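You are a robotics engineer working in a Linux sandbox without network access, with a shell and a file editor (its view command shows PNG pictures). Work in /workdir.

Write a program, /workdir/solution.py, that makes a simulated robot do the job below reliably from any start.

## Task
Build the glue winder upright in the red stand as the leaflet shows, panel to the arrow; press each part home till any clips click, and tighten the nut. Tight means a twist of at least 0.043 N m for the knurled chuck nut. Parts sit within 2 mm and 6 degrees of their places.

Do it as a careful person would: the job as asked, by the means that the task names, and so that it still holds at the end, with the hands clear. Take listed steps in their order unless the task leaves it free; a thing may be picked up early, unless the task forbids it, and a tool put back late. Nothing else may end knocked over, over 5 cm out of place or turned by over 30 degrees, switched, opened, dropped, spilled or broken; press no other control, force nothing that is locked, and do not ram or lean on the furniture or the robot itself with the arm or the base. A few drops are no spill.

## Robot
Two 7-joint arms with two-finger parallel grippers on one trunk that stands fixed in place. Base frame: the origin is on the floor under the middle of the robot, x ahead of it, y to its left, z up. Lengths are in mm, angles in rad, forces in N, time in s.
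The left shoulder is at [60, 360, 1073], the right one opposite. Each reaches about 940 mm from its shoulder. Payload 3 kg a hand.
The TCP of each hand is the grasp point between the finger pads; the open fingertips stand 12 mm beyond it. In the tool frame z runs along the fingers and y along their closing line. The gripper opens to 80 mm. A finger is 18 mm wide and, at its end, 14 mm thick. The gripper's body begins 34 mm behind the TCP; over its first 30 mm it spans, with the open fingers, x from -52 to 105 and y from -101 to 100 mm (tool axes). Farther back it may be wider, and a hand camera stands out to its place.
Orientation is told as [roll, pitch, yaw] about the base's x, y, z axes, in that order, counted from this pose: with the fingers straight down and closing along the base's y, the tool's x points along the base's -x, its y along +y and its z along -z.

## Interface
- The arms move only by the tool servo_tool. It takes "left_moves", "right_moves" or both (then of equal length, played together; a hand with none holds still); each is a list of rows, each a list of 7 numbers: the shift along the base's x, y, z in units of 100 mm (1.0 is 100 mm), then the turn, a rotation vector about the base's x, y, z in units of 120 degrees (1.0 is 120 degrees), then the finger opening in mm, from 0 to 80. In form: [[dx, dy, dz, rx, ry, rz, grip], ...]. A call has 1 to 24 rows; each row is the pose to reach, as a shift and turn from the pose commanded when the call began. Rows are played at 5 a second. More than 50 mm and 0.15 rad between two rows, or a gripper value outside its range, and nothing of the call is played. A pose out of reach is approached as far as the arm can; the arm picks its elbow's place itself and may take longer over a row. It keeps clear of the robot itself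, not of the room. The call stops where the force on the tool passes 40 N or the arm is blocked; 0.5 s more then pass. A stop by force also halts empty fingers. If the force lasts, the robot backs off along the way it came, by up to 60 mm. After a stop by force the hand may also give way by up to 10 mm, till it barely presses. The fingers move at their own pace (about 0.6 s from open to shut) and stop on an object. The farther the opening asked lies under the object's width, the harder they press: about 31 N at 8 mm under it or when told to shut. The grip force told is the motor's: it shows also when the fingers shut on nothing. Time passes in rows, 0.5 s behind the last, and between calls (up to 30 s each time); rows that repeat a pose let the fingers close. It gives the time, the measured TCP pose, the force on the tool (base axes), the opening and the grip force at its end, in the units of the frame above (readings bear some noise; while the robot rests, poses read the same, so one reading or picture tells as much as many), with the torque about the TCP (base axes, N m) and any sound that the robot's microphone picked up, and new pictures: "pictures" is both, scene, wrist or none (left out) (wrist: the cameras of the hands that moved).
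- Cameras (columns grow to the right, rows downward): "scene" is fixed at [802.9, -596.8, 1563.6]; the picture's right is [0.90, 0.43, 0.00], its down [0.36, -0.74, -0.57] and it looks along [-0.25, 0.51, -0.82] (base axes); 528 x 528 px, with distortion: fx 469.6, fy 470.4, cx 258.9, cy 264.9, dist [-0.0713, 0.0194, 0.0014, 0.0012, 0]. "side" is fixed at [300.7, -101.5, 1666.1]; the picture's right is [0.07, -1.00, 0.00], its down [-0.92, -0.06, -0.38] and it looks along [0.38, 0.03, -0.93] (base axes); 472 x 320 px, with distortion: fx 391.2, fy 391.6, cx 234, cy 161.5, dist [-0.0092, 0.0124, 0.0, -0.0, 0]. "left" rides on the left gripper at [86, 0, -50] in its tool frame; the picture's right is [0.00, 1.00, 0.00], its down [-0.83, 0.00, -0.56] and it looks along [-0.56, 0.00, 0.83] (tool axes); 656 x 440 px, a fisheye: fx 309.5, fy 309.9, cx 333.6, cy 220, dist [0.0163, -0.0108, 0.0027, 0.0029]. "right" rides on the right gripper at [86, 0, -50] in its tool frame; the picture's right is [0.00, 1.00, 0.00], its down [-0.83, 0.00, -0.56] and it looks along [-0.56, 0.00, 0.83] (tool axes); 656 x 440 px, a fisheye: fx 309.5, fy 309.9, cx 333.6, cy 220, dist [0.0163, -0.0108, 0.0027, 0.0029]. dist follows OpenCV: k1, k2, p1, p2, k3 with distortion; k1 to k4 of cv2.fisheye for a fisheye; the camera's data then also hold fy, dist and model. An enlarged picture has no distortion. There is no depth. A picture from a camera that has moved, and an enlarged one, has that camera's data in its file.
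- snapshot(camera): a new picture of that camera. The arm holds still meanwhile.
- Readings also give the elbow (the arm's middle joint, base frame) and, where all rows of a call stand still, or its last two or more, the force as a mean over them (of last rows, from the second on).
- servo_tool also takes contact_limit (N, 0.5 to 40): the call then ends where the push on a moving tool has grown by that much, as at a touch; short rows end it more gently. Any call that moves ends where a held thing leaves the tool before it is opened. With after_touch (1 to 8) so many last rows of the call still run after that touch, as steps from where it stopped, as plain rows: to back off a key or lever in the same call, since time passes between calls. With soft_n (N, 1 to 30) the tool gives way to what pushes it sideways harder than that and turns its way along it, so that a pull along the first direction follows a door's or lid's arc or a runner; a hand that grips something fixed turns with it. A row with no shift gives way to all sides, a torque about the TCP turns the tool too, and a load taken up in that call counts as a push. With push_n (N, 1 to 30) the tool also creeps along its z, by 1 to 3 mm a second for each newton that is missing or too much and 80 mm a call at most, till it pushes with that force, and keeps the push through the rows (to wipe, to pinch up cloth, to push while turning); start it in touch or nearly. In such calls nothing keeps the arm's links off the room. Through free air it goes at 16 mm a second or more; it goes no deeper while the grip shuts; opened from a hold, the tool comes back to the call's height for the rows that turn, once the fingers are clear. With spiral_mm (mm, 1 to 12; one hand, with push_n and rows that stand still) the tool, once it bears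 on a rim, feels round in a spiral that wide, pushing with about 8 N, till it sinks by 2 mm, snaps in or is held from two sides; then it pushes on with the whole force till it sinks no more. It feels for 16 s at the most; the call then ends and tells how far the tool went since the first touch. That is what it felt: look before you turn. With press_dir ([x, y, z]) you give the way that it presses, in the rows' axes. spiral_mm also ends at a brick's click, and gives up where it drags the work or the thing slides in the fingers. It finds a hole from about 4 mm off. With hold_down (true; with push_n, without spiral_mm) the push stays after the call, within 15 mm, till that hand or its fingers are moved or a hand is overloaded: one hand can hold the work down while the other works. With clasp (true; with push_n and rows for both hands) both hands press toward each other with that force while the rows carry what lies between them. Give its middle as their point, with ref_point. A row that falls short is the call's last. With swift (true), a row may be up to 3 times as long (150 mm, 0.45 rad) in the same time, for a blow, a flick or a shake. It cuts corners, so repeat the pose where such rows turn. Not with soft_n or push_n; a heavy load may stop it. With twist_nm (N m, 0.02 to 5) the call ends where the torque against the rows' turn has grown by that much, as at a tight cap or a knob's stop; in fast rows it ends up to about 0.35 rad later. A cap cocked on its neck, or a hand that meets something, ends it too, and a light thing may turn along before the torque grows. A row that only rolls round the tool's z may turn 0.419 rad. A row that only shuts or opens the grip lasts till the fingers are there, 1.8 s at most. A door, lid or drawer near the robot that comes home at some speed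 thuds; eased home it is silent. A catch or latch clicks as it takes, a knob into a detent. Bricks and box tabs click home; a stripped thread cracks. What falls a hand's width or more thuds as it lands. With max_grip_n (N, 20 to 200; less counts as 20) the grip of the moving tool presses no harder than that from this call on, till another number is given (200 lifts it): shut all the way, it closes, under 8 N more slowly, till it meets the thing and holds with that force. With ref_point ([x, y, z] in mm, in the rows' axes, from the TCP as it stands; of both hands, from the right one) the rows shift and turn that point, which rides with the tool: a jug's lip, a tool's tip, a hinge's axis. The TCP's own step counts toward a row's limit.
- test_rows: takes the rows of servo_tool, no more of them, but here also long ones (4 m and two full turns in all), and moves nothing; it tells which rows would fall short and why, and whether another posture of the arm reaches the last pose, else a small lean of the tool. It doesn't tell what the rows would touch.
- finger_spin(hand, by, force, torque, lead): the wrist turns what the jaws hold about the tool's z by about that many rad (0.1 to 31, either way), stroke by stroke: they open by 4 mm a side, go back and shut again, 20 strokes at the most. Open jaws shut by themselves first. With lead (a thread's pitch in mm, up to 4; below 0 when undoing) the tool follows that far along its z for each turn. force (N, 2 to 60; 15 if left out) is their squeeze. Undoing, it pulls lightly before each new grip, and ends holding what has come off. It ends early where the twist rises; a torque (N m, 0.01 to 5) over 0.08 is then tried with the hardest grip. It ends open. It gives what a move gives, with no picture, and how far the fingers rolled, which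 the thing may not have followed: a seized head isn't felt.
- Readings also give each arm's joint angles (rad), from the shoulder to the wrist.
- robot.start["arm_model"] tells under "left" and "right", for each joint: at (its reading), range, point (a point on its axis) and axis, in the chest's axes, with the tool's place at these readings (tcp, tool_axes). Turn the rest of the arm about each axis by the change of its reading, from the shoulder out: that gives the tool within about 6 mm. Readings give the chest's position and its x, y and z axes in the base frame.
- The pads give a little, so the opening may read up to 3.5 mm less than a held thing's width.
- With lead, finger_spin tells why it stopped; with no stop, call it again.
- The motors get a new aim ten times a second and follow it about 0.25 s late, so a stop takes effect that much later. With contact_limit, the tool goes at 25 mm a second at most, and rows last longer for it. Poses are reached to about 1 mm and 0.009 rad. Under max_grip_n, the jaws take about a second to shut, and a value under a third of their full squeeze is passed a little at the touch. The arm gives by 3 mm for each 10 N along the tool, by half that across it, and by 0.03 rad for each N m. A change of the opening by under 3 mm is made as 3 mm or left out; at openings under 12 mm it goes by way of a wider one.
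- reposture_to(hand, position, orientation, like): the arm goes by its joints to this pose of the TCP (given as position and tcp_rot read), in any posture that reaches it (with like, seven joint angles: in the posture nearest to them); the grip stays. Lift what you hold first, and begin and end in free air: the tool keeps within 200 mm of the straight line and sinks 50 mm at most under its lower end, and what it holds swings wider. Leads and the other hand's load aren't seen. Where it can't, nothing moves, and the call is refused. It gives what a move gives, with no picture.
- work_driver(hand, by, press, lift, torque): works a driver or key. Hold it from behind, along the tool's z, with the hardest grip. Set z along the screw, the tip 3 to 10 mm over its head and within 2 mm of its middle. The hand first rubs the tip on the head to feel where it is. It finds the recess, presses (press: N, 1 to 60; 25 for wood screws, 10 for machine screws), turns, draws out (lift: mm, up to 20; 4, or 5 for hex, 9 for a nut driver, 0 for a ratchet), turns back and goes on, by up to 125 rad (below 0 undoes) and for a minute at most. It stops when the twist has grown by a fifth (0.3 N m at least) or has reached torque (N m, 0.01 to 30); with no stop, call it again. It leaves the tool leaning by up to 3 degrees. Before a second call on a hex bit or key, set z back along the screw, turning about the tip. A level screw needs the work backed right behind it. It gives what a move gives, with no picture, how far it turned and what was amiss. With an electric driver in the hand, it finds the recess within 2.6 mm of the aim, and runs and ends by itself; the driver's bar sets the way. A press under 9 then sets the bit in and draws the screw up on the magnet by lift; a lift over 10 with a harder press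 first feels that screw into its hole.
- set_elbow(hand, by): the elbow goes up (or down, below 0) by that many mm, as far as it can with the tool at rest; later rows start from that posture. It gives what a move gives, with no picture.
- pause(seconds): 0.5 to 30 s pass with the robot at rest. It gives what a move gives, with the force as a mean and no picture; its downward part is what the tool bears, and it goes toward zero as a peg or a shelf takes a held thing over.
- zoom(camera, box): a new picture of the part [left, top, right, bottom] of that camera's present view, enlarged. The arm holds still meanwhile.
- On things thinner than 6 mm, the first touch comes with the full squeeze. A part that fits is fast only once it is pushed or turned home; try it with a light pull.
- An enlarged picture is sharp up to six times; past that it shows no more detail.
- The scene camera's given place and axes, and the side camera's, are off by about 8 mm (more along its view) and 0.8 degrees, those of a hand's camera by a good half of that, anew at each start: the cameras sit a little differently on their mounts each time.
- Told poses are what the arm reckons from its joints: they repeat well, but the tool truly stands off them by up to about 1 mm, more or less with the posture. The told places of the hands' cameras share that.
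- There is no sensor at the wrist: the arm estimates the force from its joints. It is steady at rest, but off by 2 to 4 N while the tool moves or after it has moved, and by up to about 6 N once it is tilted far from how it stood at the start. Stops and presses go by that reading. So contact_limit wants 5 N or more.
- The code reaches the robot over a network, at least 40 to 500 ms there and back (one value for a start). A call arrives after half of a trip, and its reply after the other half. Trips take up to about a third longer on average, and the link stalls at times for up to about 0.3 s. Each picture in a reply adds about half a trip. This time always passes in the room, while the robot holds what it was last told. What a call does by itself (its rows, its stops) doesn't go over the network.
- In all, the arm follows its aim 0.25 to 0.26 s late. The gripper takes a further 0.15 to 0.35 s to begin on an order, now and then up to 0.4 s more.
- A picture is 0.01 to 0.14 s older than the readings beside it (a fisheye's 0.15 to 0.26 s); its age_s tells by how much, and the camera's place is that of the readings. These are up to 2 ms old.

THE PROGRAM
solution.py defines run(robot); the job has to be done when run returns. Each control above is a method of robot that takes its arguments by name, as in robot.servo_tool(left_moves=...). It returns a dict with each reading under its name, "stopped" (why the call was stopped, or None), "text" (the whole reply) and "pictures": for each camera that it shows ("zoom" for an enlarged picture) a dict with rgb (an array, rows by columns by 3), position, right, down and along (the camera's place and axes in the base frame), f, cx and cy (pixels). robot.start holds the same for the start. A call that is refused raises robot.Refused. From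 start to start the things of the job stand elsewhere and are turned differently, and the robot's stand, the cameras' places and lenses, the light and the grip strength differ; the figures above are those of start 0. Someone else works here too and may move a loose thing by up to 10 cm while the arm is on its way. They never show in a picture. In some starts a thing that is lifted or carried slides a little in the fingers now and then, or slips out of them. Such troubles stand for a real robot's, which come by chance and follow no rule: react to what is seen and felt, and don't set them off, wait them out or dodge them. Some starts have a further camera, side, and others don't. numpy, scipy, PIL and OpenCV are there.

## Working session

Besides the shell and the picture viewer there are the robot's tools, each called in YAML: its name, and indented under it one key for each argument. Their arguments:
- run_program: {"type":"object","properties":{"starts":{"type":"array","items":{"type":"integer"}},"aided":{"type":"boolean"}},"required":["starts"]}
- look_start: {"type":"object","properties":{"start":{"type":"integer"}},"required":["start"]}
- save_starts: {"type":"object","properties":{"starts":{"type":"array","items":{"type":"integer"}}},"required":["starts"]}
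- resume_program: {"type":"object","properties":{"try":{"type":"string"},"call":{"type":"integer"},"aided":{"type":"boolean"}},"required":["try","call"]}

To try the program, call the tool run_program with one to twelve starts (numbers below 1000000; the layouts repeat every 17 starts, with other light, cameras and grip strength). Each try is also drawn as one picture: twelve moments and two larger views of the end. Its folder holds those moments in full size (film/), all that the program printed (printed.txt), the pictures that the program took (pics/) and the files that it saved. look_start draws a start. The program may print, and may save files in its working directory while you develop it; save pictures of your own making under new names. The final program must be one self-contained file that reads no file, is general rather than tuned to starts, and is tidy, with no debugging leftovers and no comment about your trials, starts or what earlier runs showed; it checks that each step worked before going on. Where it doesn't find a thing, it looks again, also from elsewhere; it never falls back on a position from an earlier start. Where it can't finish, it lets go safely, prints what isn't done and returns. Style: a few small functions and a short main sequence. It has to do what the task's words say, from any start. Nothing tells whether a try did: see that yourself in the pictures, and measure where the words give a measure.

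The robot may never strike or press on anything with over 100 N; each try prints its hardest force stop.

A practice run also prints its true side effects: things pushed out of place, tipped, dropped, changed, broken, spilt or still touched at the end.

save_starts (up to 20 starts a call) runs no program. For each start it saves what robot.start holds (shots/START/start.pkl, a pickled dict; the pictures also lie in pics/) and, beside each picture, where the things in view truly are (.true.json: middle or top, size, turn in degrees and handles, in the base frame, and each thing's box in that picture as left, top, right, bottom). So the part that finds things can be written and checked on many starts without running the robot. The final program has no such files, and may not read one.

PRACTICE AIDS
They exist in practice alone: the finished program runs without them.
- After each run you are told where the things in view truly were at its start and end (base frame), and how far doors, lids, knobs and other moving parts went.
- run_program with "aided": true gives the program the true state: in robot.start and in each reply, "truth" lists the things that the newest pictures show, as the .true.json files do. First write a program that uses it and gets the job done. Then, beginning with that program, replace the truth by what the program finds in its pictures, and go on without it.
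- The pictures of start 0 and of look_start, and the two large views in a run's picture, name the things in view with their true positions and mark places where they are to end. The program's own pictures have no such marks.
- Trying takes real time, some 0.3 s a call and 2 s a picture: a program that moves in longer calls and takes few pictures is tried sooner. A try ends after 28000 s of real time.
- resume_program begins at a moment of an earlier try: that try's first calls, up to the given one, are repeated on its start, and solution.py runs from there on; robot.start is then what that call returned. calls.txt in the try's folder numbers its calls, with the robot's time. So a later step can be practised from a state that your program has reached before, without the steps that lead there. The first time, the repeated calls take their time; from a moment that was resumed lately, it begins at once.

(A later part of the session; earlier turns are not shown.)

run_program:
  starts: [79,80,81,84,90,91]

```text
start 79: the program ran to its end; ended at 1290 s after 622 calls; force stops 1, the hardest at 40 N; side effects: none; picture: runs/045_start79/film.png
truly, at the start (base frame, mm): tail piece middle [457.0, 168.0, 752.0], turned 136.0 degrees; blue contact board middle [468.0, 44.0, 754.0], turned -45.0 degrees; round cell middle [533.0, -134.0, 757.0], turned 113.0 degrees; green control board middle [509.0, 184.0, 754.0], turned -45.0 degrees; drive motor middle [367.0, 55.0, 751.0], turned -52.0 degrees; gearbox middle [542.0, 264.0, 766.0], turned 120.0 degrees; ball bearing middle [609.0, -104.0, 755.0], turned -47.0 degrees; collet middle [554.0, -17.0, 746.0], turned 160.0 degrees; winding rod middle [750.0, 29.0, 792.0], turned -47.0 degrees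; cell sleeve middle [688.0, 118.0, 750.0], turned 148.0 degrees; motor mount middle [486.0, 1.0, 750.0], turned -20.0 degrees; tool housing middle [605.0, -47.0, 757.0], turned 164.0 degrees; nose piece middle [657.0, -155.0, 756.0], turned -47.0 degrees; chuck body middle [723.0, 155.0, 746.0], turned -3.0 degrees; knurled chuck nut middle [866.0, 11.0, 748.0], turned -97.0 degrees; grey parts board middle [704.0, -62.0, 754.0], turned -47.0 degrees
truly, at the end (base frame, mm): tail piece middle [629.0, 42.0, 761.0], turned 135.0 degrees; blue contact board middle [630.0, 42.0, 763.0], turned -44.0 degrees; round cell middle [630.0, 42.0, 782.0], turned 62.0 degrees; green control board middle [629.0, 42.0, 800.0], turned -45.0 degrees; drive motor middle [629.0, 42.0, 819.0], turned -45.0 degrees; gearbox middle [629.0, 42.0, 845.0], turned 134.0 degrees; collet middle [630.0, 41.0, 875.0], turned 159.0 degrees; winding rod middle [671.0, 2.0, 746.0], turned -52.0 degrees; cell sleeve middle [629.0, 42.0, 785.0], turned 135.0 degrees; motor mount middle [629.0, 42.0, 809.0], turned -45.0 degrees; tool housing middle [629.0, 42.0, 807.0], turned -45.0 degrees; nose piece middle [629.0, 42.0, 853.0], turned -45.0 degrees; chuck body middle [629.0, 41.0, 868.0], turned 87.0 degrees; knurled chuck nut middle [866.0, 11.0, 748.0], turned -97.0 degrees; door lever middle [679.0, 837.0, 1021.0], turned to -0.0 degrees (shut 0.0, open 40.0)
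truly, parts that move: door lever turns from 0 (shut) to 40 (open) degrees: -0 at the start, -0 to -0 on the way, -0 at the end
Stopped: there is no way to bring the rod to its place. Not done: build the rod in, build the nut in, tighten the nut, set the rod upright.

start 80: the program ran to its end; ended at 1630 s after 767 calls; force stops 0; side effects: none; picture: runs/045_start80/film.png
truly, at the start (base frame, mm): tail piece middle [482.0, 87.0, 747.0], turned 155.0 degrees; blue contact board middle [569.0, 103.0, 754.0], turned -82.0 degrees; round cell middle [459.0, -142.0, 757.0], turned 22.0 degrees; green control board middle [686.0, 190.0, 754.0], turned -82.0 degrees; drive motor middle [485.0, 209.0, 751.0], turned -93.0 degrees; gearbox middle [762.0, 222.0, 766.0], turned 165.0 degrees; ball bearing middle [560.0, -127.0, 755.0], turned -94.0 degrees; collet middle [807.0, 42.0, 746.0], turned 59.0 degrees; winding rod middle [753.0, -143.0, 792.0], turned -94.0 degrees; cell sleeve middle [485.0, 12.0, 750.0], turned 67.0 degrees; motor mount middle [558.0, 20.0, 747.0], turned -148.0 degrees; tool housing middle [665.0, -212.0, 758.0], turned 145.0 degrees; nose piece middle [554.0, -197.0, 756.0], turned -94.0 degrees; chuck body middle [722.0, -154.0, 751.0], turned -24.0 degrees; knurled chuck nut middle [625.0, -61.0, 748.0], turned -69.0 degrees; grey parts board middle [655.0, -170.0, 754.0], turned -94.0 degrees
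truly, at the end (base frame, mm): tail piece middle [675.0, -15.0, 761.0], turned 89.0 degrees; blue contact board middle [675.0, -15.0, 763.0], turned -91.0 degrees; round cell middle [675.0, -16.0, 782.0], turned 49.0 degrees; green control board middle [675.0, -15.0, 800.0], turned -91.0 degrees; drive motor middle [675.0, -15.0, 819.0], turned -89.0 degrees; gearbox middle [675.0, -15.0, 845.0], turned 90.0 degrees; ball bearing middle [675.0, -15.0, 844.0], turned -110.0 degrees; winding rod middle [674.0, -15.0, 916.0], turned -15.0 degrees; cell sleeve middle [675.0, -15.0, 785.0], turned 89.0 degrees; motor mount middle [675.0, -15.0, 809.0], turned -91.0 degrees; tool housing middle [675.0, -15.0, 807.0], turned -91.0 degrees; nose piece middle [675.0, -15.0, 853.0], turned -90.0 degrees; chuck body middle [675.0, -15.0, 868.0], turned -78.0 degrees; knurled chuck nut middle [675.0, -15.0, 877.0], turned -70.0 degrees; swollen battery middle [610.0, -670.0, 743.0], turned -90.0 degrees; yellow back cover middle [725.0, -514.0, 755.0], turned -90.0 degrees
The glue winder is built and its nut is tight.

start 81: the program ran to its end; ended at 1740 s after 800 calls; force stops 1, the hardest at 40 N; side effects: none; picture: runs/045_start81/film.png
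truly, at the start (base frame, mm): tail piece middle [515.0, 85.0, 752.0], turned -93.0 degrees; blue contact board middle [491.0, 19.0, 754.0], turned -42.0 degrees; round cell middle [515.0, -88.0, 757.0], turned 63.0 degrees; green control board middle [525.0, 161.0, 754.0], turned -42.0 degrees; drive motor middle [585.0, 17.0, 751.0], turned 56.0 degrees; gearbox middle [425.0, -15.0, 761.0], turned 36.0 degrees; ball bearing middle [666.0, -154.0, 755.0], turned -45.0 degrees; winding rod middle [804.0, -17.0, 792.0], turned -45.0 degrees; cell sleeve middle [705.0, 124.0, 750.0], turned 60.0 degrees; motor mount middle [600.0, 233.0, 751.0], turned 35.0 degrees; tool housing middle [621.0, -207.0, 753.0], turned -149.0 degrees; nose piece middle [716.0, -203.0, 756.0], turned -45.0 degrees; chuck body middle [614.0, -71.0, 746.0], turned 96.0 degrees; knurled chuck nut middle [729.0, 81.0, 748.0], turned -45.0 degrees; grey parts board middle [531.0, 115.0, 746.0], turned -42.0 degrees; leaflet middle [861.0, 223.0, 873.0], turned -51.0 degrees
truly, at the end (base frame, mm): tail piece middle [665.0, 8.0, 761.0], turned -45.0 degrees; blue contact board middle [665.0, 8.0, 763.0], turned -44.0 degrees; round cell middle [665.0, 8.0, 782.0], turned 24.0 degrees; green control board middle [665.0, 8.0, 800.0], turned -44.0 degrees; drive motor middle [665.0, 8.0, 819.0], turned -44.0 degrees; gearbox middle [665.0, 8.0, 845.0], turned -45.0 degrees; ball bearing middle [665.0, 8.0, 844.0], turned -29.0 degrees; winding rod middle [863.0, -3.0, 744.0], turned -87.0 degrees; cell sleeve middle [665.0, 8.0, 785.0], turned 136.0 degrees; motor mount middle [665.0, 8.0, 809.0], turned -44.0 degrees; tool housing middle [665.0, 8.0, 807.0], turned -45.0 degrees; nose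 piece middle [665.0, 8.0, 853.0], turned -45.0 degrees; chuck body middle [665.0, 8.0, 868.0], turned 146.0 degrees; knurled chuck nut middle [729.0, 81.0, 748.0], turned -45.0 degrees; door lever middle [714.0, 802.0, 1021.0], turned to -0.0 degrees (shut 0.0, open 40.0)
truly, parts that move: door lever turns from 0 (shut) to 40 (open) degrees: -0 at the start, -0 to -0 on the way, -0 at the end
Stopped: there is no way to bring the rod to its place. Not done: build the rod in, build the nut in, tighten the nut, set the rod upright.

start 84: the program ran to its end; ended at 1430 s after 693 calls; force stops 0; side effects: none; picture: runs/045_start84/film.png
truly, at the start (base frame, mm): tail piece middle [457.0, -382.0, 747.0], turned 154.0 degrees; blue contact board middle [462.0, -250.0, 754.0], turned -90.0 degrees; round cell middle [545.0, -321.0, 757.0], turned -130.0 degrees; green control board middle [590.0, -180.0, 754.0], turned -90.0 degrees; drive motor middle [658.0, -207.0, 756.0], turned -105.0 degrees; gearbox middle [444.0, -325.0, 761.0], turned 117.0 degrees; ball bearing middle [478.0, -499.0, 755.0], turned -89.0 degrees; collet middle [509.0, -418.0, 746.0], turned -125.0 degrees; winding rod middle [672.0, -497.0, 792.0], turned -89.0 degrees; cell sleeve middle [549.0, -109.0, 750.0], turned -36.0 degrees; motor mount middle [643.0, -152.0, 752.0], turned 39.0 degrees; tool housing middle [640.0, -515.0, 758.0], turned -3.0 degrees; nose piece middle [479.0, -569.0, 756.0], turned -89.0 degrees; chuck body middle [444.0, -583.0, 748.0], turned -135.0 degrees; knurled chuck nut middle [399.0, -516.0, 748.0], turned 8.0 degrees; grey parts board middle [560.0, -215.0, 746.0], turned -90.0 degrees
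truly, at the end (base frame, mm): tail piece middle [575.0, -365.0, 761.0], turned 89.0 degrees; blue contact board middle [575.0, -365.0, 763.0], turned 89.0 degrees; round cell middle [575.0, -365.0, 782.0], turned -152.0 degrees; green control board middle [575.0, -365.0, 800.0], turned 89.0 degrees; drive motor middle [575.0, -365.0, 819.0], turned -89.0 degrees; gearbox middle [575.0, -365.0, 845.0], turned 91.0 degrees; ball bearing middle [575.0, -365.0, 844.0], turned -74.0 degrees; collet middle [575.0, -365.0, 875.0], turned -135.0 degrees; winding rod middle [575.0, -364.0, 916.0], turned -41.0 degrees; cell sleeve middle [575.0, -365.0, 785.0], turned -91.0 degrees; motor mount middle [575.0, -365.0, 809.0], turned 89.0 degrees; tool housing middle [575.0, -365.0, 807.0], turned -91.0 degrees; nose piece middle [575.0, -365.0, 853.0], turned -91.0 degrees; chuck body middle [575.0, -365.0, 868.0], turned 139.0 degrees; knurled chuck nut middle [575.0, -365.0, 877.0], turned 26.0 degrees; grey parts board middle [576.0, -533.0, 754.0], turned -89.0 degrees
The glue winder is built and its nut is tight.

start 90: the program ran to its end; ended at 1258 s after 667 calls; force stops 1, the hardest at 40 N; side effects: none; picture: runs/045_start90/film.png
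truly, at the start (base frame, mm): tail piece middle [487.0, 325.0, 747.0], turned -68.0 degrees; blue contact board middle [468.0, 115.0, 754.0], turned -45.0 degrees; round cell middle [703.0, 197.0, 757.0], turned -123.0 degrees; green control board middle [509.0, 255.0, 754.0], turned -45.0 degrees; drive motor middle [533.0, 164.0, 756.0], turned -162.0 degrees; gearbox middle [717.0, 154.0, 761.0], turned -4.0 degrees; ball bearing middle [631.0, -48.0, 755.0], turned -45.0 degrees; collet middle [749.0, -148.0, 746.0], turned -143.0 degrees; winding rod middle [768.0, 89.0, 792.0], turned -45.0 degrees; cell sleeve middle [521.0, -50.0, 750.0], turned 147.0 degrees; motor mount middle [536.0, 77.0, 747.0], turned -146.0 degrees; tool housing middle [626.0, 39.0, 757.0], turned 47.0 degrees; nose piece middle [680.0, -97.0, 756.0], turned -45.0 degrees; chuck body middle [383.0, 232.0, 746.0], turned -24.0 degrees; knurled chuck nut middle [786.0, 196.0, 748.0], turned -41.0 degrees; grey parts board middle [513.0, 209.0, 746.0], turned -45.0 degrees
truly, at the end (base frame, mm): tail piece middle [629.0, 113.0, 761.0], turned -46.0 degrees; blue contact board middle [629.0, 113.0, 763.0], turned -46.0 degrees; round cell middle [629.0, 113.0, 782.0], turned -40.0 degrees; green control board middle [629.0, 113.0, 800.0], turned -46.0 degrees; drive motor middle [629.0, 113.0, 819.0], turned 137.0 degrees; gearbox middle [629.0, 114.0, 845.0], turned -42.0 degrees; ball bearing middle [630.0, 114.0, 844.0], turned 55.0 degrees; winding rod middle [630.0, 114.0, 916.0], turned -40.0 degrees; cell sleeve middle [629.0, 113.0, 785.0], turned 134.0 degrees; motor mount middle [629.0, 113.0, 809.0], turned 134.0 degrees; tool housing middle [629.0, 113.0, 807.0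], turned -46.0 degrees; nose piece middle [629.0, 113.0, 853.0], turned -46.0 degrees; chuck body middle [629.0, 114.0, 868.0], turned 92.0 degrees; knurled chuck nut middle [629.0, 114.0, 877.0], turned -167.0 degrees
The glue winder is built and its nut is tight.

start 91: the program ran to its end; ended at 1218 s after 648 calls; force stops 0; side effects: none; picture: runs/045_start91/film.png
truly, at the start (base frame, mm): tail piece middle [722.0, 161.0, 747.0], turned -152.0 degrees; blue contact board middle [503.0, 79.0, 754.0], turned -45.0 degrees; round cell middle [446.0, 236.0, 757.0], turned -7.0 degrees; green control board middle [544.0, 219.0, 754.0], turned -45.0 degrees; drive motor middle [624.0, 217.0, 756.0], turned -62.0 degrees; gearbox middle [597.0, -92.0, 761.0], turned 177.0 degrees; ball bearing middle [705.0, -76.0, 755.0], turned -47.0 degrees; winding rod middle [848.0, 55.0, 792.0], turned -47.0 degrees; cell sleeve middle [602.0, 18.0, 750.0], turned 44.0 degrees; motor mount middle [359.0, 138.0, 747.0], turned 100.0 degrees; tool housing middle [664.0, -172.0, 753.0], turned -132.0 degrees; nose piece middle [752.0, -128.0, 756.0], turned -47.0 degrees; chuck body middle [539.0, -36.0, 746.0], turned -138.0 degrees; knurled chuck nut middle [660.0, -18.0, 748.0], turned 172.0 degrees; grey parts board middle [548.0, 173.0, 746.0], turned -45.0 degrees; leaflet middle [891.0, 279.0, 873.0], turned -46.0 degrees
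truly, at the end (base frame, mm): tail piece middle [665.0, 78.0, 761.0], turned 134.0 degrees; blue contact board middle [665.0, 79.0, 763.0], turned -46.0 degrees; round cell middle [664.0, 78.0, 782.0], turned -21.0 degrees; green control board middle [665.0, 78.0, 800.0], turned -46.0 degrees; drive motor middle [664.0, 78.0, 819.0], turned -46.0 degrees; gearbox middle [664.0, 78.0, 845.0], turned 134.0 degrees; ball bearing middle [664.0, 77.0, 844.0], turned 1.0 degrees; winding rod middle [664.0, 77.0, 916.0], turned 10.0 degrees; cell sleeve middle [665.0, 78.0, 785.0], turned 134.0 degrees; motor mount middle [665.0, 78.0, 809.0], turned 134.0 degrees; tool housing middle [665.0, 78.0, 807.0], turned -46.0 degrees; nose piece middle [665.0, 78.0, 853.0], turned -46.0 degrees; chuck body middle [664.0, 78.0, 868.0], turned -124.0 degrees; knurled chuck nut middle [664.0, 78.0, 877.0], turned -176.0 degrees
The glue winder is built and its nut is tight.
```

```bash
cd /workdir; for r in 79 81; do echo == $r; awk '/checkpoint collet/{f=1} f' runs/045_start$r/log.txt | grep -v '^  File\|^    return\|^Traceback\|^    [a-z~]*[ (]' | cut -c1-260 | head -70; done
```

```text
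== 79
checkpoint collet call 482 t None cpu 134 MB 461
rod left 300/0 last []
  shown 0.18
  shown 0.18
 measure rod False moved [ 0.21 -0.95  0.48] 1.7 [750.28  28.79 744.16   0.     0.     0.29] low -0.92 
rod NO WAY [837.11 107.38 746.28  84.93  25.57  27.75]
TROUBLE Traceback (most recent call last):
<run_path>.Trouble: there is no way to bring the rod to its place

rod left 30/0 last []
  shown 0.35
  shown 0.34
 measure rod True moved [ 0.22 -0.25  8.95] 1.4 [750.45  29.23 753.09   0.     0.    -1.41] low 8.01 
rod left 30/0 last []
    home_in [ 0.15 -0.22  1.06] [ 0.3  0.  -1.7] None
    home_in [-0.55  0.28  0.56] [ 1.5  1.  -1.1] None
    home_in [-0.35  0.58 -0.44] [ 1.8  1.  -1.1] None
    home_in [-0.25 -0.12 -0.14] [ 2.6  0.9 -0.7] None
  width 1.2 of 1.9 39.4
   # 519 servo_tool stopped in row 7 (left hand): the held thing left the tool; the commanded pose is now the measured one
TROUBLE Traceback (most recent call last):
    hold_over(room, move)
    ~~~~~~~~~^^^^^^^^^^^^
    room.move(arm, over(room, arm, goal @ inverse(arm.load.pose), arm.width, 7))
    ~~~~~~~~~^^^^^^^^^^^^^^^^^^^^^^^^^^^^^^^^^^^^^^^^^^^^^^^^^^^^^^^^^^^^^^^^^^^
<run_path>.Trouble: the left arm was stopped in row 7 (left hand): the held thing left the tool; the commanded pose is now the measured one

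rod NO WAY [745.71  73.52 740.77  86.53 -32.23 -41.21]
TROUBLE Traceback (most recent call last):
<run_path>.Trouble: there is no way to bring the rod to its place

rod NO WAY [677.92  10.36 742.62  50.03  98.92 104.25]
TROUBLE Traceback (most recent call last):
<run_path>.Trouble: there is no way to bring the rod to its place

rod NO WAY [ 821.72    5.39  743.53   41.93 -101.53 -103.01]
TROUBLE Traceback (most recent call last):
<run_path>.Trouble: there is no way to bring the rod to its place

rod NO WAY [684.94  17.47 743.06  48.92  99.22 103.27]
TROUBLE Traceback (most recent call last):
<run_path>.Trouble: there is no way to bring the rod to its place

rod right 270/-90 last []
  shown 0.41
 measure rod True moved [ 2.32  4.   -4.31] 179.8 [577.73 -84.13 744.02 -84.51  36.56 -36.56] low 3.02 
rod NO WAY [577.73 -84.13 744.02 -84.51  36.56 -36.56]
TROUBLE Traceback (most recent call last):
<run_path>.Trouble: there is no way to bring the rod to its place

rod left 270/-60L0S30 last []
  shown 0.33
  shown 0.25
 measure rod True moved [-8.75 -9.39 -2.97] 179.0 [677.44  10.09 742.44 -84.44  36.77 -36.77] low -3.56 
rod NO WAY [677.44  10.09 742.44 -84.44  36.77 -36.77]
TROUBLE Traceback (most recent call last):
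<run_path>.Trouble: there is no way to bring the rod to its place

TRUTH 
checkpoint withdraw call 622 t 1289.8 cpu 242 MB 461
== 81
checkpoint collet call 530 t None cpu 153 MB 462
rod right 30/-15 last []
  shown 0.26
  shown 0.23
 measure rod True moved [ 0.66  1.02 10.19] 3.9 [803.84 -15.84 756.     0.     0.     5.28] low 10.52 
rod right 30/-15 last []
    home_in [-0.38  0.18  1.07] [-2.   1.1  1.1] None
    home_in [ 0.02 -0.52 -0.53] [-1.1 -0.4  0.2] None
    home_in [ 0.22 -0.02  1.17] [-0.5 -1.1  1.6] None
    home_in [ 0.12 -0.02 -0.33] [-1.3  0.   2. ] None
  width 1.2 of 1.9 36.8
 sight 546 moved [-0.68 -0.61  0.79 -1.16  1.49  0.45] build [-0.72  2.24  0.45] in stand [  1.51  -2.35 150.36  -4.51   0.74  60.27] last [ -0.14  -0.4  127.8   -1.95  -1.22  -0.  ] 0.43
 sight 549 moved [-0.29 -0.69 -0.36 -0.49  0.02  0.25] build [ 1.33  2.21 -0.43] in stand [  0.85  -2.17 148.1   -2.55  -0.35  60.52] last [ -0.09  -0.43 127.82  -1.93  -1.2   -0.  ] 0.47
  peck collet [ 0.84  1.28 18.83  0.06 -0.48 60.5 ] h 5.68 [-0.9 -1.2 13.9]
  peck collet [ 0.42  0.43 19.1   0.14 -0.47 60.52] h 5.95 [ 0.5  0.3 16.1]
  peck collet [ 0.55  0.32 18.89 -0.06 -0.21 60.5 ] h 5.74 [-0.4 -0.3 16.3]
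 sight 560 moved [-6.23 -3.23  1.48 -0.46  1.69  0.24] build [-3.55 -2.69  1.21] in stand [  0.2   -2.34 147.66  -3.34   1.23  60.7 ] last [ -0.12  -0.4  127.83  -1.95  -1.21  -0.  ] 0.33
  peck collet [ 0.52  1.01 18.83  0.17 -0.17 61.18] h 5.68 [-1.9 -1.4 15.9]
  peck collet [ 0.59  0.61 18.81  0.21 -0.46 61.1 ] h 5.66 [-1.7 -2.5 17.3]
  peck collet [ 0.8   1.11 18.72  0.21 -0.46 61.1 ] h 5.57 [-2.4 -2.9 16.2]
 sight 571 moved [-4.75 -2.83 -0.36 -4.38  7.41  0.39] build [-0.77 -0.49 -0.27] in stand [ -0.1   -4.06 146.85 -10.36   4.26  61.3 ] last [ -0.16  -0.41 127.83  -1.95  -1.22  -0.  ] 0.44
  peck collet [ 0.84  0.57 18.58  0.06 -0.3  60.85] h 5.43 [-2.1 -2.2 16.5]
  peck collet [ 1.05  0.14 18.56  0.09 -0.26 60.88] h 5.41 [-1.9 -1.6 13.2]
  peck collet [ 0.56  1.22 18.49  0.47  0.15 60.91] h 5.34 [-2.1 -3.5 14.1]
 sight 582 moved [-1.16 -0.49 -0.46 -0.93  1.91  0.03] build [ 2.22  1.76 -0.43] in stand [ -0.31  -3.6  146.69  -4.3    0.93  60.83] last [ -0.16  -0.4  127.83  -1.96  -1.22  -0.  ] 0.45
  peck collet [-0.39 -0.15 18.64  0.08 -0.04 60.89] h 5.49 [-1.7 -1.7 16.8]
  peck collet [ 0.94 -0.27 18.62  0.19 -0.22 60.94] h 5.47 [-2.7 -0.9 14.6]
  peck collet [ 0.79  1.02 18.27  0.13 -0.31 60.88] h 5.12 [-2.8 -2.  14.8]
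 sight 593 moved [-4.65 -2.39 -0.3  -1.38  2.79  0.07] build [-0.29  0.53 -0.01] in stand [ -0.53  -5.05 146.32  -4.85   2.05  60.88] last [ -0.24  -0.38 127.87  -1.97  -1.25  -0.  ] 0.47
  peck collet [ 1.26 -0.52 18.15  0.15 -0.28 60.9 ] h 5.00 [-4.  -2.3 15.2]
  peck collet [ 1.05  0.82 18.1   0.15 -0.28 60.9 ] h 4.95 [-3.4 -3.4 15.2]
  peck collet [ 0.27  0.41 18.11  0.15 -0.4  60.84] h 4.96 [-2.6 -3.4 14.7]
 sight 604 moved [-1.81 -0.97 -0.4  -0.59  1.34  0.02] build [0.62 0.04 0.08] in stand [ -0.85  -2.5  146.03  -3.72   0.82  60.87] last [ -0.29  -0.39 127.87  -1.97  -1.26  -0.  ] 0.47
  peck collet [ 0.7  -0.04 17.8   0.26 -0.29 61.28] h 4.65 [-2.8 -2.4 14.5]
  peck collet [ 0.25  1.38 17.47  0.16 -0.46 61.15] h 4.32 [-1.7 -1.5 13.7]
  peck collet [ 0.27 -0.61 17.39  0.16 -0.23 61.23] h 4.24 [-1.  -1.1 12.4]
TROUBLE Traceback (most recent call last):
    ~~~~~~~~~~~~~~~~~~~~~~~~~~~~~~~~~~~~^^^^^^^^^^^^^^^^
    ~~~~~^^^^^^^^^^^^^^^^^
<run_path>.Trouble: the rod doesn't go into the collet

   # 618 servo_tool stopped in row 6 (right hand): the force on the tool changed by as much as was asked; the commanded pose now lies on the row's line, as far along as the tool got
    home_in [ 0.15  0.14 22.72] [-2.7 -0.9 -0.1] TOUCH
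rod NO WAY [809.01  24.58 748.27  86.6   39.02  35.61]
TROUBLE Traceback (most recent call last):
<run_path>.Trouble: there is no way to bring the rod to its place

rod NO WAY [824.82  17.52 740.07  78.41  39.59  25.44]
TROUBLE Traceback (most recent call last):
<run_path>.Trouble: there is no way to bring the rod to its place

rod NO WAY [ 837.62   81.68  753.13   37.18 -110.54 -105.65]
TROUBLE Traceback (most recent call last):
<run_path>.Trouble: there is no way to bring the rod to its place

rod NO WAY [813.4   72.91 739.59  83.72  34.44  34.53]
TROUBLE Traceback (most recent call last):
<run_path>.Trouble: there is no way to bring the rod to its place

rod NO WAY [ 867.56   18.85  739.43   41.25  -97.71 -101.04]
TROUBLE Traceback (most recent call last):
<run_path>.Trouble: there is no way to bring the rod to its place

rod NO WAY [808.72  77.36 740.08  84.21  33.67  35.6 ]
TROUBLE Traceback (most recent call last):
<run_path>.Trouble: there is no way to bring the rod to its place

rod NO WAY [ 798.49  146.99  742.21   36.2  -103.83 -105.77]
TROUBLE Traceback (most recent call last):
<run_path>.Trouble: there is no way to bring the rod to its place
```

```bash
cd /workdir; cat src/k_build.py src/l_nut.py
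```

```text
# ---------------------------------------------------------------- building

WELL_SEEN = 0.26


def watch(room, arm, point):
    """Brings the other arm's camera to where it sees the point past this arm's hand and fingers."""
    def cost(off, azimuth, elevation, away):
        along = apply(turn(Z, azimuth) @ turn(Y, elevation), X)
        ray = apply(arm.tool, 5 * Z) + np.arange(-away, 0, 8)[:, None] * along
        return (abs(off - 45) / 15 + away / 150 + abs(elevation - 24) / 10 + abs((azimuth - facing + 180) % 360 - 180) / 60
                + max(12 - gap(HAND, arm.tool, ray), 0) / 2 + 8 * max(along @ arm.tool[:3, 2] - 0.5, 0))

    other, closing = room.other(arm), heading(arm.tool[:3, 1])
    facing = heading(point - other.chain.points[0])
    options = [(off, azimuth, elevation, away)
               for off in (45, 35, 55, 25, 65, 10) for azimuth in closing + np.array([off, -off, 180 + off, 180 - off])
               for elevation in (24, 32, 40, 15) for away in (250, 320, 400, 480, 600)]
    stations = [option[1:] for option in sorted(options, key=lambda option: cost(*option))]
    if not room.go_to_see(other, point, stations):
        room.refold_for(other, other.home)
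        if not room.go_to_see(other, point, stations):
            raise Trouble(f"the {other.side} arm finds no place from which to watch the build")


def sight(room, arm, thing, point, radius=38, play=2.0, pivot=None):
    """Fits the thing and the build to a view of the point by each camera. Tells how well the thing shows."""
    built = [each for name, each in room.things.items() if name in room.built and each is not thing]
    views = [room.look(each, point, radius, [thing, *room.screens()]) for each in (arm, room.other(arm))]
    eye = views[0].eye
    cameras = {view.mount: slack(view.mount.pose, 1.5, spread) for view, spread in zip(views, (0.001, 0.05))}
    lock_on([(view, each) for view in views for each in built], cameras, 4)
    if pivot is None:
        leans = [turn(axis, degrees / max(thing.shape.radius, 15)) for degrees in (150, -150, 300, -300) for axis in (X, Y)]
        best_of(views, thing, leans, play, 3, 2.5 * play, enough=0.45, in_each=0.42)
    else:
        swing_on(views, thing, pivot)
    loose = {each: slack(pose(each.middle), 0.15, 0.3) for each in built[1:]}
    shares = fit([(view, each) for each in (thing, *built) for view in views],
                 {**loose, **cameras, thing: slack(pose(thing.middle), np.divide(play, 2), 1.5)}, widths=(0.25, 0.2, 0.15, 0.1, 0.1))
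    shown = showing(thing, views, shares)
    for each in (thing, *built):
        each.pose = pose(eye - views[0].eye) @ each.pose
    return shown


def sight_in_build(room, arm, part, thing):
    """As sight, for a part that is in the build. The rod sinks to the bottom by itself, but may lean any way."""
    if part.name == "rod":
        foot = apply(room.things["chuck body"].pose, (PARTS["collet"].seat + part.seat) * Z)
        thing.pose = pose(foot) @ turn(Z, heading(thing.pose[:3, 0]))
        return sight(room, arm, thing, foot + 36 * Z, 52, (1, 1, 0.05), pivot=foot + 9 * Z)
    return sight(room, arm, thing, apply(thing.pose, min(part.shape.middle[2], 20) * Z))


def check_load(room, arm):
    """Finds by both cameras how the part truly sits in the fingers."""
    held = arm.held()
    for play in (2, 4):
        shown = sight(room, arm, held, held.pose[:3, 3], play=play)
        if shown > WELL_SEEN:
            break
    if shown < WELL_SEEN / 2:
        raise Trouble(f"the {arm.grasp.part.name} doesn't show between the fingers")
    arm.load.pose = inverse(arm.tool) @ held.pose


def check_panel(room, arm):
    """Makes sure that the held housing has its ribs below and its panel on the side that is meant for the arrow."""
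    held = arm.held()
    right_way_round([room.look(room.other(arm), apply(held.pose, 30 * Z), 55, room.screens())], held, 2, 2)
    flip = inverse(arm.held().pose) @ held.pose
    note('  panel',six(flip))
    if angle(flip, np.eye(4)) > 90:
        arm.load.pose, arm.taken_from = arm.load.pose @ flip, arm.taken_from @ flip
        raise Trouble("the housing is the wrong way round")


def in_line(room, part, gate, height, now):
    """The pose in which the part is in line with the gate and that far over it, and is turned the least from now."""
    at = room.things[gate].pose @ shift(z=part.gates[gate] + height)
    spin = heading((inverse(at) @ now)[:3, 0])
    return at @ turn(Z, 180 * round(spin / 180) if part.sides else spin)


def tool_in_line(room, arm, gate, height):
    return in_line(room, arm.grasp.part, gate, height, arm.held().pose) @ inverse(arm.load.pose)


def height_over(room, arm, gate):
    """How high the held part's bottom is over the mouth of the gate."""
    return (inverse(room.things[gate].pose) @ arm.held().pose)[2, 3] - arm.grasp.part.gates[gate]


def steer(room, arm, gate, heights, aside=(0, 0), **options):
    """Takes the held part through these heights over the gate, in line with it. Tells whether nothing stopped it."""
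    aims = [shift(*aside, (arm.tool - arm.aim)[2, 3]) @ arm.aim_for(tool_in_line(room, arm, gate, each)) for each in heights]
    return not arm.play([*path(arm.aim, aims[0], speed=6), *aims[1:]], rest=1, **options)


def descend(room, arm, gate, height):
    """Lowers the held part, in line with the gate, to that height over it. Tells whether nothing stopped it."""
    now = height_over(room, arm, gate)
    return now < height + 1.5 or steer(room, arm, gate, np.linspace(now, height, int((now - height) / 4) + 2), contact_limit=12)


def enter(room, arm, gate):
    """Lowers the held part into the gate; where it lands on the rim, lifts it and tries again a little aside."""
    for tries in range(18):
        free = descend(room, arm, gate, 3)
        if tries % 3 == 0:
            check_load(room, arm)
        if free:
            steer(room, arm, gate, (3, 1.5, 0, -1.5, -3), apply(turn(Z, 137.5 * tries), 0.2 * np.sqrt(tries) * X)[:2])
        note('  peck',gate,six(inverse(room.things[gate].pose)@arm.held().pose),'h %.2f'%height_over(room, arm, gate),arm.force)
        if height_over(room, arm, gate) < -1.5:
            return
        arm.go([shift(z=3) @ arm.aim, shift(z=6) @ arm.aim], rest=1)
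    raise Trouble(f"the {arm.grasp.part.name} doesn't go into the {gate}")


def press(arm, force, depth):
    """Pushes straight down till clips click, the force is reached or the hand has sunk that far, and eases off.

    The arm bends outward under the load, so its aim is drawn back to keep the hand in place."""
    free, start, lag = arm.force, arm.tool[:3, 3], (arm.tool - arm.aim)[:3, 3]
    inward = unit((arm.chain.points[0] - start) * (1, 1, 0))
    for _ in range(25):
        push, gone = arm.force - free, arm.tool[:3, 3] - start
        if arm.clicked and push[2] > 12 or push[2] > force or -gone[2] > depth:
            break
        down = np.clip((force - push[2]) / 2.5, 1.2, 2.5)
        aside = (0.2 * down * inward + 0.15 * push) * (push[2] > 2.5) - 0.7 * gone
        if arm.play([shift(*aside[:2], -down) @ arm.aim], rest=1):
            return
        note('   press gone',arm.tool[:3,3]-start,'lag',(arm.tool-arm.aim)[:3,3],arm.force-free,arm.width,'%.1f'%angle(arm.tool,arm.aim))
    arm.play(path(arm.aim, pose(arm.tool[:3, 3] - lag, arm.aim[:3, :3]), speed=3))


def hold_over(room, move):
    """Brings the part over the build, and the other hand's camera to where it can watch."""
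    arm, part = move.arm, move.grasp.part
    goal = in_line(room, part, list(part.gates)[0], 8, move.goal)
    room.move(arm, over(room, arm, goal @ inverse(arm.load.pose), arm.width, 7))
    watch(room, arm, goal[:3, 3])
    check_load(room, arm)
    if part.name == "housing":
        check_panel(room, arm)


def push_in(room, arm):
    """Takes the held part through its gates and presses it home."""
    part = arm.grasp.part
    for gate in part.gates:
        if height_over(room, arm, gate) > 60:
            room.park(room.other(arm))
            descend(room, arm, gate, 6)
            watch(room, arm, arm.held().pose[:3, 3])
        enter(room, arm, gate)
    descend(room, arm, part.base, 4 - part.travel)
    note('   press from %.2f'%(height_over(room, arm, part.base)+part.travel))
    press(arm, part.press, height_over(room, arm, part.base) + part.travel + 5)
    let_go(room, arm)


def drop_in(room, arm):
    """Lets the held part slide into a pocket that is too narrow for the fingers, from just over its rim."""
    part = arm.grasp.part
    descend(room, arm, part.base, 3)
    check_load(room, arm)
    tool = tool_in_line(room, arm, part.base, 0)
    rim = room.things[part.base].pose[2, 3] + part.gates[part.base]
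    arm.home_in(shift(z=max(rim + 0.2 - lowest(arm.grasp.boxes, tool), 0)) @ tool, within=0.25)
    thing = let_go(room, arm)
    thing.pose = in_line(room, part, part.base, -part.travel, thing.pose)


def press_on_top(room, arm, part, force):
    """Presses on the part with the fingertips, or with one of them if it lies in a pocket. Gives the arm that did it, if any."""
    corners, thing = part.shape.triangles.reshape(-1, 3), room.things[part.name]
    opening = 40 if part.drops else 7 if part.name in ON_THE_SHAFT else 0
    crown = corners[np.hypot(*corners[:, :2].T) > 3.6 * (part.name in ON_THE_SHAFT), 2].max() + FINGER.high[2]
    at = pose(apply(thing.pose, crown * Z), room.things["stand"].pose[:3, :3])
    tools = [at @ turn(Z, side) @ DOWNWARD @ shift(y=27 * part.drops) for side in ((0, 180) if part.drops else (90, 270))]
    options = [(each.effort(tool) + (each is not arm), each, tool) for each in room.arms for tool in tools
               if gap(HAND, tool, room.dots()) > 3 and each.chain.reach(tool) is not None]
    if not options:
        return None
    _, arm, tool = min(options, key=lambda option: option[0])
    room.move(arm, over(room, arm, tool, opening, 8), opening, rest=1)
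    arm.home_in(shift(z=2 + 2 * part.drops) @ tool)
    arm.clicked = False
    press(arm, force, 12)
    thing.pose[2, 3] += min((arm.tool - tool)[2, 3], 0)
    rise(room, arm, 8)
    return arm


def misfit(room, arm, part):
    """How far a part in the build is aside of its seat and over it, and how it leans. None if it doesn't show."""
    thing = room.things[part.name]
    was, shown = thing.pose, sight_in_build(room, arm, part, thing)
    if shown < WELL_SEEN:
        thing.pose = was
    at = inverse(room.things[part.base].pose @ shift(z=part.seat)) @ thing.pose
    note('SEATED',part.name,six(at),'%.2f'%shown,'CLICKED' if arm.clicked else '')
    return (np.hypot(*apply(at, 6 * Z)[:2]), at[2, 3], np.degrees(np.arccos(min(at[2, 2], 1)))) if shown > WELL_SEEN / 2 else None


def make_sure(room, arm, part):
    """Tells whether the part is home. If it stands too high, or its clips haven't clicked, it is pressed again."""
    clicked = False
    for presses in range(3):
        if presses:
            arm = press_on_top(room, arm, part, max(1.15 * part.press, 8)) or arm
            watch(room, arm, room.things[part.name].middle)
        clicked |= arm.clicked and part.has_clips
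        aside, high, lean = misfit(room, arm, part) or (np.inf, 0, 0)
        if aside > 4 or not -3 < high < 12:
            return False
        if aside < 2 and high < (1, 1.5, 2)[presses] and lean < part.lean and (clicked or not part.has_clips or presses):
            return True
    return clicked


def add_to_build(room, part):
    """Notes the part as built. Its pose is turned to agree with the stand's as far as its shape allows."""
    thing = room.things[part.name]
    spin = heading((inverse(room.things["stand"].pose) @ thing.pose)[:3, 0])
    thing.pose = thing.pose @ turn(Z, -180 * round(spin / 180) if part.sides else -spin)
    room.built.append(part.name)
    room.tried.clear()


# ---------------------------------------------------------------- the nut and the rod

PITCH, THREAD = 0.75, 1080  # mm a turn, and degrees from the thread's start to its end
DRAWN_BACK = shift(z=-45)


def picture_upright(room, *names):
    """Takes these parts to stand straight up in their seats, wherever they leaned last."""
    for part in map(PARTS.get, names):
        room.things[part.name].pose = pose(apply(room.things[part.base].pose, part.seat * Z))


def holds_in_place(room, part):
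    """The ways to take hold of a part in the build that are within reach, the cheapest first."""
    planner = Planner(room, part)
    for planner.spare in (SPARE_AT_EASE, SPARE_AT_LEAST):
        holds = [*itertools.islice((hold for hold in planner.holds_at(planner.at, SQUARE) if all(
            planner.reaches(hold.arm, tool, shift(z=25)) for tool in (hold.tool, hold.tool @ DRAWN_BACK))), 12)]
        if holds:
            return holds
    raise Trouble(f"no hand gets at the {part.name}")


class Spanner:
    """A hand that turns the nut stroke by stroke, with a grip too light to strip the thread."""

    def __init__(self, room, hold, joints, turned=0.0):
        nut = room.things["nut"].pose
        self.arm, self.opening, self.point, self.tool = hold.arm, hold.grasp.opening + 1, nut[:3, 3], nut @ inverse(hold.load)
        self.now, self.turned, self.lag = 0.0, turned, np.zeros(3)
        back, ahead = (self.free_arc(room, joints, way) for way in (1, -1))
        self.length = min(back + ahead, 120)
        self.first = (back - ahead + self.length) / 2

    def free_arc(self, room, joints, way):
        """How many degrees the hand can go round the nut, one way."""
        dots = room.dots(without=room.built)
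        for degrees in range(0, 127, 7):
            there = about(self.point, turn(Z, way * (degrees + 7))) @ self.tool
            joints = self.arm.chain.solve(there, joints, 0.15)
            if joints is None or min(room.links_leeway(self.arm, joints, dots), room.arms_leeway(self.arm, joints).min(),
                                     gap(HAND, there, dots) - 10) < 0:
                break
        return degrees

    def at(self, degrees, push=0.0):
        """The aim for the hand at that angle round the nut, which it follows down the thread."""
        down = push + PITCH * min(self.turned, THREAD) / 360
        return pose(-self.lag - down * Z) @ about(self.point, turn(Z, degrees)) @ self.tool

    def swing(self, to, push=0.0):
        self.arm.go([self.at(each, push) for each in np.linspace(self.now, to, int(abs(to - self.now) / 7.6) + 2)[1:]], rest=1)
        self.now = to

    def stroke(self):
        """Turns the nut on from a new grip. Tells whether it is fast: then its corners slip past the pads and part them."""
        self.swing(self.first)
        self.lag = (self.arm.tool - self.arm.aim)[:3, 3]
        self.arm.go([self.at(self.first)], 0, rest=2, max_grip_n=20)
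        widths, steps = [self.arm.width], 1 if self.turned + self.length < THREAD - 60 else int(np.ceil(self.length / 15))
        for to in self.first - self.length * np.arange(1, steps + 1) / steps:
            self.turned += self.now - to
            self.swing(to, push=1)
            widths.append(self.arm.width)
            note('   turned %.0f'%self.turned,widths,(self.arm.tool-self.arm.aim)[:3,3]-self.lag,self.arm.force)
            slipped = np.ptp(widths[1:]) > 0.6
            if slipped:
                break
        self.arm.set_grip(self.opening)
        return slipped

    def run_down(self):
        """Goes on till the nut has proved fast in two grips running, and tells whether it has."""
        slips = 0
        while slips < 2 and self.turned < 1.6 * THREAD and self.length > 25:
            slips = slips + 1 if self.stroke() else 0
        return slips == 2


def tighten(room):
    """Comes at the nut from the side, past the rod, turns it till it is fast, and checks that it has gone all the way down."""
    part = PARTS["nut"]
    picture_upright(room, "collet", "rod", "nut")
    hold = max(holds_in_place(room, part), key=lambda hold: Spanner(room, hold, hold.arm.chain.reach(hold.tool)).length)
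    arm, opening = hold.arm, hold.grasp.opening + 1
    room.move(arm, over(room, arm, hold.tool @ DRAWN_BACK, opening, 8), opening)
    watch(room, arm, room.things["nut"].middle)
    high = (misfit(room, arm, part) or (0, 0, 0))[1]
    room.park(room.other(arm))
    picture_upright(room, "nut")
    arm.go(path(arm.aim, room.things["nut"].pose @ inverse(hold.load), speed=6), contact_limit=10)
    spanner = Spanner(room, hold, arm.joints, turned=np.clip(-high / PITCH * 360, 0, THREAD) * (high < -0.8))
    note('  spanner',arm.side,label(hold.grasp),spanner.first,spanner.length,spanner.turned)
    fast = spanner.run_down()
    spanner.swing(0)
    arm.go(path(arm.aim, arm.aim @ DRAWN_BACK, speed=8))
    room.things["nut"].pose[2, 3] -= PITCH * THREAD / 360
    watch(room, arm, room.things["nut"].middle)
    if not fast or (misfit(room, arm, part) or (0, 0, 0))[1] > -1.4:
        raise Trouble("the nut isn't tight")


def stand_rod(room):
    """The rod has play in the collet: takes it by its top, sets it upright and lets go, till it stays so."""
    part = PARTS["rod"]
    picture_upright(room, "collet", "rod")
    room.things["nut"].pose = pose(room.things["nut"].pose[:3, 3])
    hold = holds_in_place(room, part)[0]
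    arm = hold.arm
    room.move(arm, over(room, arm, hold.tool, hold.grasp.opening, 10), hold.grasp.opening)
    watch(room, arm, room.things["rod"].middle)
    for _ in range(5):
        rod = room.things["rod"]
        if sight_in_build(room, arm, part, rod) < WELL_SEEN:
            raise Trouble("the rod doesn't show")
        note('  rod stands',six(rod.pose))
        if rod.pose[2, 2] > np.cos(np.radians(2)):
            return
        grip(room, replace(hold, tool=rod.pose @ inverse(hold.load)))
        held = arm.held()
        if sight_in_build(room, arm, part, held) > WELL_SEEN:
            arm.load.pose = inverse(arm.tool) @ held.pose
        arm.home_in(tool_in_line(room, arm, part.base, height_over(room, arm, part.base)), within=0.3)
        let_go(room, arm)
    raise Trouble("the rod doesn't stay upright")
```

```bash
cd /workdir; ls runs/045_start79/d*_m.jpg | tail -6; ls runs/045_start81/d5*; grep -h -B3 "measure rod" runs/04[3-5]*/log.txt | grep -v "^--" | grep -E "shown|measure" | cut -c1-140 | paste -sd' ' | sed 's/low \([-0-9.]*\)/low \1\n/g' | cut -c1-200; cat dev/v.py
```

```text
runs/045_start79/d430_m.jpg
runs/045_start79/d458_m.jpg
runs/045_start79/d487_m.jpg
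runs/045_start79/d511_m.jpg
runs/045_start79/d599_m.jpg
runs/045_start79/d617_m.jpg
runs/045_start81/d504_m.jpg
runs/045_start81/d504_m.pkl
runs/045_start81/d515_s.jpg
runs/045_start81/d515_s.pkl
runs/045_start81/d518_s.jpg
runs/045_start81/d518_s.pkl
runs/045_start81/d530_s.jpg
runs/045_start81/d530_s.pkl
runs/045_start81/d535_m.jpg
runs/045_start81/d535_m.pkl
runs/045_start81/d546_s.jpg
runs/045_start81/d546_s.pkl
runs/045_start81/d549_s.jpg
runs/045_start81/d549_s.pkl
runs/045_start81/d560_s.jpg
runs/045_start81/d560_s.pkl
runs/045_start81/d571_s.jpg
runs/045_start81/d571_s.pkl
runs/045_start81/d582_s.jpg
runs/045_start81/d582_s.pkl
runs/045_start81/d593_s.jpg
runs/045_start81/d593_s.pkl
  shown 0.32   shown 0.32  measure rod True moved [0.51 0.51 9.78] 2.3 [ 769.28 -126.6   752.03   -0.      0.     -0.44] low 6.86
 vs truth [-0.72  1.4   7.13] yaw -38   shown 0.29   shown 0.29  measure rod True moved [0.03 0.56 7.21] 1.8 [726.3  -77.23 749.9    0.    -0.    -1.53] low 4.62
 vs truth [-0.7  -0.23  5.  ] yaw -46.0 til   shown 0.23   shown 0.23  measure rod True moved [0.07 0.06 6.07] 1.6 [732.82 -17.23 749.71   0.     0.     0.5 ] low 5.37
 vs truth [-0.18 -0.23  4.81] yaw -45.0 til   shown 0.13   shown 0.13  measure rod False moved [-5.32  9.77 12.15] 5.1 [712.23  -0.95 756.86  -0.    -0.    -8.21] low 11.76
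 vs truth [-5.77 10.05 11.96] yaw -45.   shown 0.27   shown 0.26  measure rod True moved [-0.03  0.32 -0.14] 5.0 [717.3  -10.54 744.2   -0.     0.    -5.24] low -0.90
 vs truth [-0.7   0.46 -0.7 ] yaw -45.0   shown 0.28   shown 0.28  measure rod True moved [-2.14  0.02  7.34] 1.0 [ 663.44 -427.05  751.11    0.     -0.      1.3 ] low 5.05
 vs truth [0.44 0.95 6.21] yaw -90   shown 0.26   shown 0.25  measure rod True moved [ 0.04 -0.05  7.03] 7.3 [ 806.42 -113.34  750.35   -0.      0.      5.18] low 4.95
    shown 0.29   shown 0.29  measure rod True moved [-0.03  0.25  8.03] 1.4 [749.33 -86.53 751.56   0.     0.    -0.54] low 6.31
    shown 0.40  measure rod True moved [-1.39 -0.33  3.82] 1.9 [ 787.87 -127.15  746.95    0.     -0.     -1.19] low 2.05
    shown 0.32   shown 0.32  measure rod True moved [ 0.45 -0.02 13.87] 3.8 [733.11 -17.26 757.35   0.     0.    -5.48] low 13.02
    shown 0.18   shown 0.18  measure rod False moved [ 0.21 -0.95  0.48] 1.7 [750.28  28.79 744.16   0.     0.     0.29] low -0.92
    shown 0.35   shown 0.34  measure rod True moved [ 0.22 -0.25  8.95] 1.4 [750.45  29.23 753.09   0.     0.    -1.41] low 8.01
    shown 0.41  measure rod True moved [ 2.32  4.   -4.31] 179.8 [577.73 -84.13 744.02 -84.51  36.56 -36.56] low 3.02
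    shown 0.33   shown 0.25  measure rod True moved [-8.75 -9.39 -2.97] 179.0 [677.44  10.09 742.44 -84.44  36.77 -36.77] low -3.56
    shown 0.17   shown 0.18  measure rod False moved [-1.18  0.72  6.02] 3.8 [ 751.81 -141.32  749.77    0.      0.     -4.51] low 3.97
    shown 0.33   shown 0.32  measure rod True moved [-0.52 -0.35  6.74] 2.9 [ 751.49 -141.67  751.16    0.     -0.      0.98] low 5.37
    shown 0.26   shown 0.23  measure rod True moved [ 0.66  1.02 10.19] 3.9 [803.84 -15.84 756.     0.     0.     5.28] low 10.52
    shown 0.27   shown 0.27  measure rod True moved [-0.41 -0.66  7.39] 1.9 [ 672.23 -497.15  750.91    0.     -0.     -1.27] low 4.96
    shown 0.32   shown 0.32  measure rod True moved [-1.86 -0.97  9.13] 2.2 [766.65  88.33 751.48   0.    -0.    -3.79] low 7.39
    shown 0.45  measure rod True moved [-10.23   0.31   7.28] 6.9 [842.29  54.81 749.12  -0.11  -5.37  -1.33] low 4.96
    shown 0.36  measure rod True moved [10.11 -0.21  0.91] 5.4 [848.    54.74 749.82  -0.    -0.    -0.77] low 5.76
 
import sys,cv2,numpy as np,glob
r=sys.argv[1]; ims=[cv2.imread(glob.glob(f'/workdir/runs/{r}/d{int(n):03d}_*.jpg')[0]) for n in sys.argv[2:]]
if len(ims)>2:
    if len(ims)%2: ims.append(0*ims[0])
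    im=cv2.resize(np.vstack([np.hstack(ims[i:i+2]) for i in range(0,len(ims),2)]),None,fx=.72,fy=.72,interpolation=cv2.INTER_AREA)
else: im=np.vstack(ims)
cv2.imwrite('/tmp/a.jpg',im)
```

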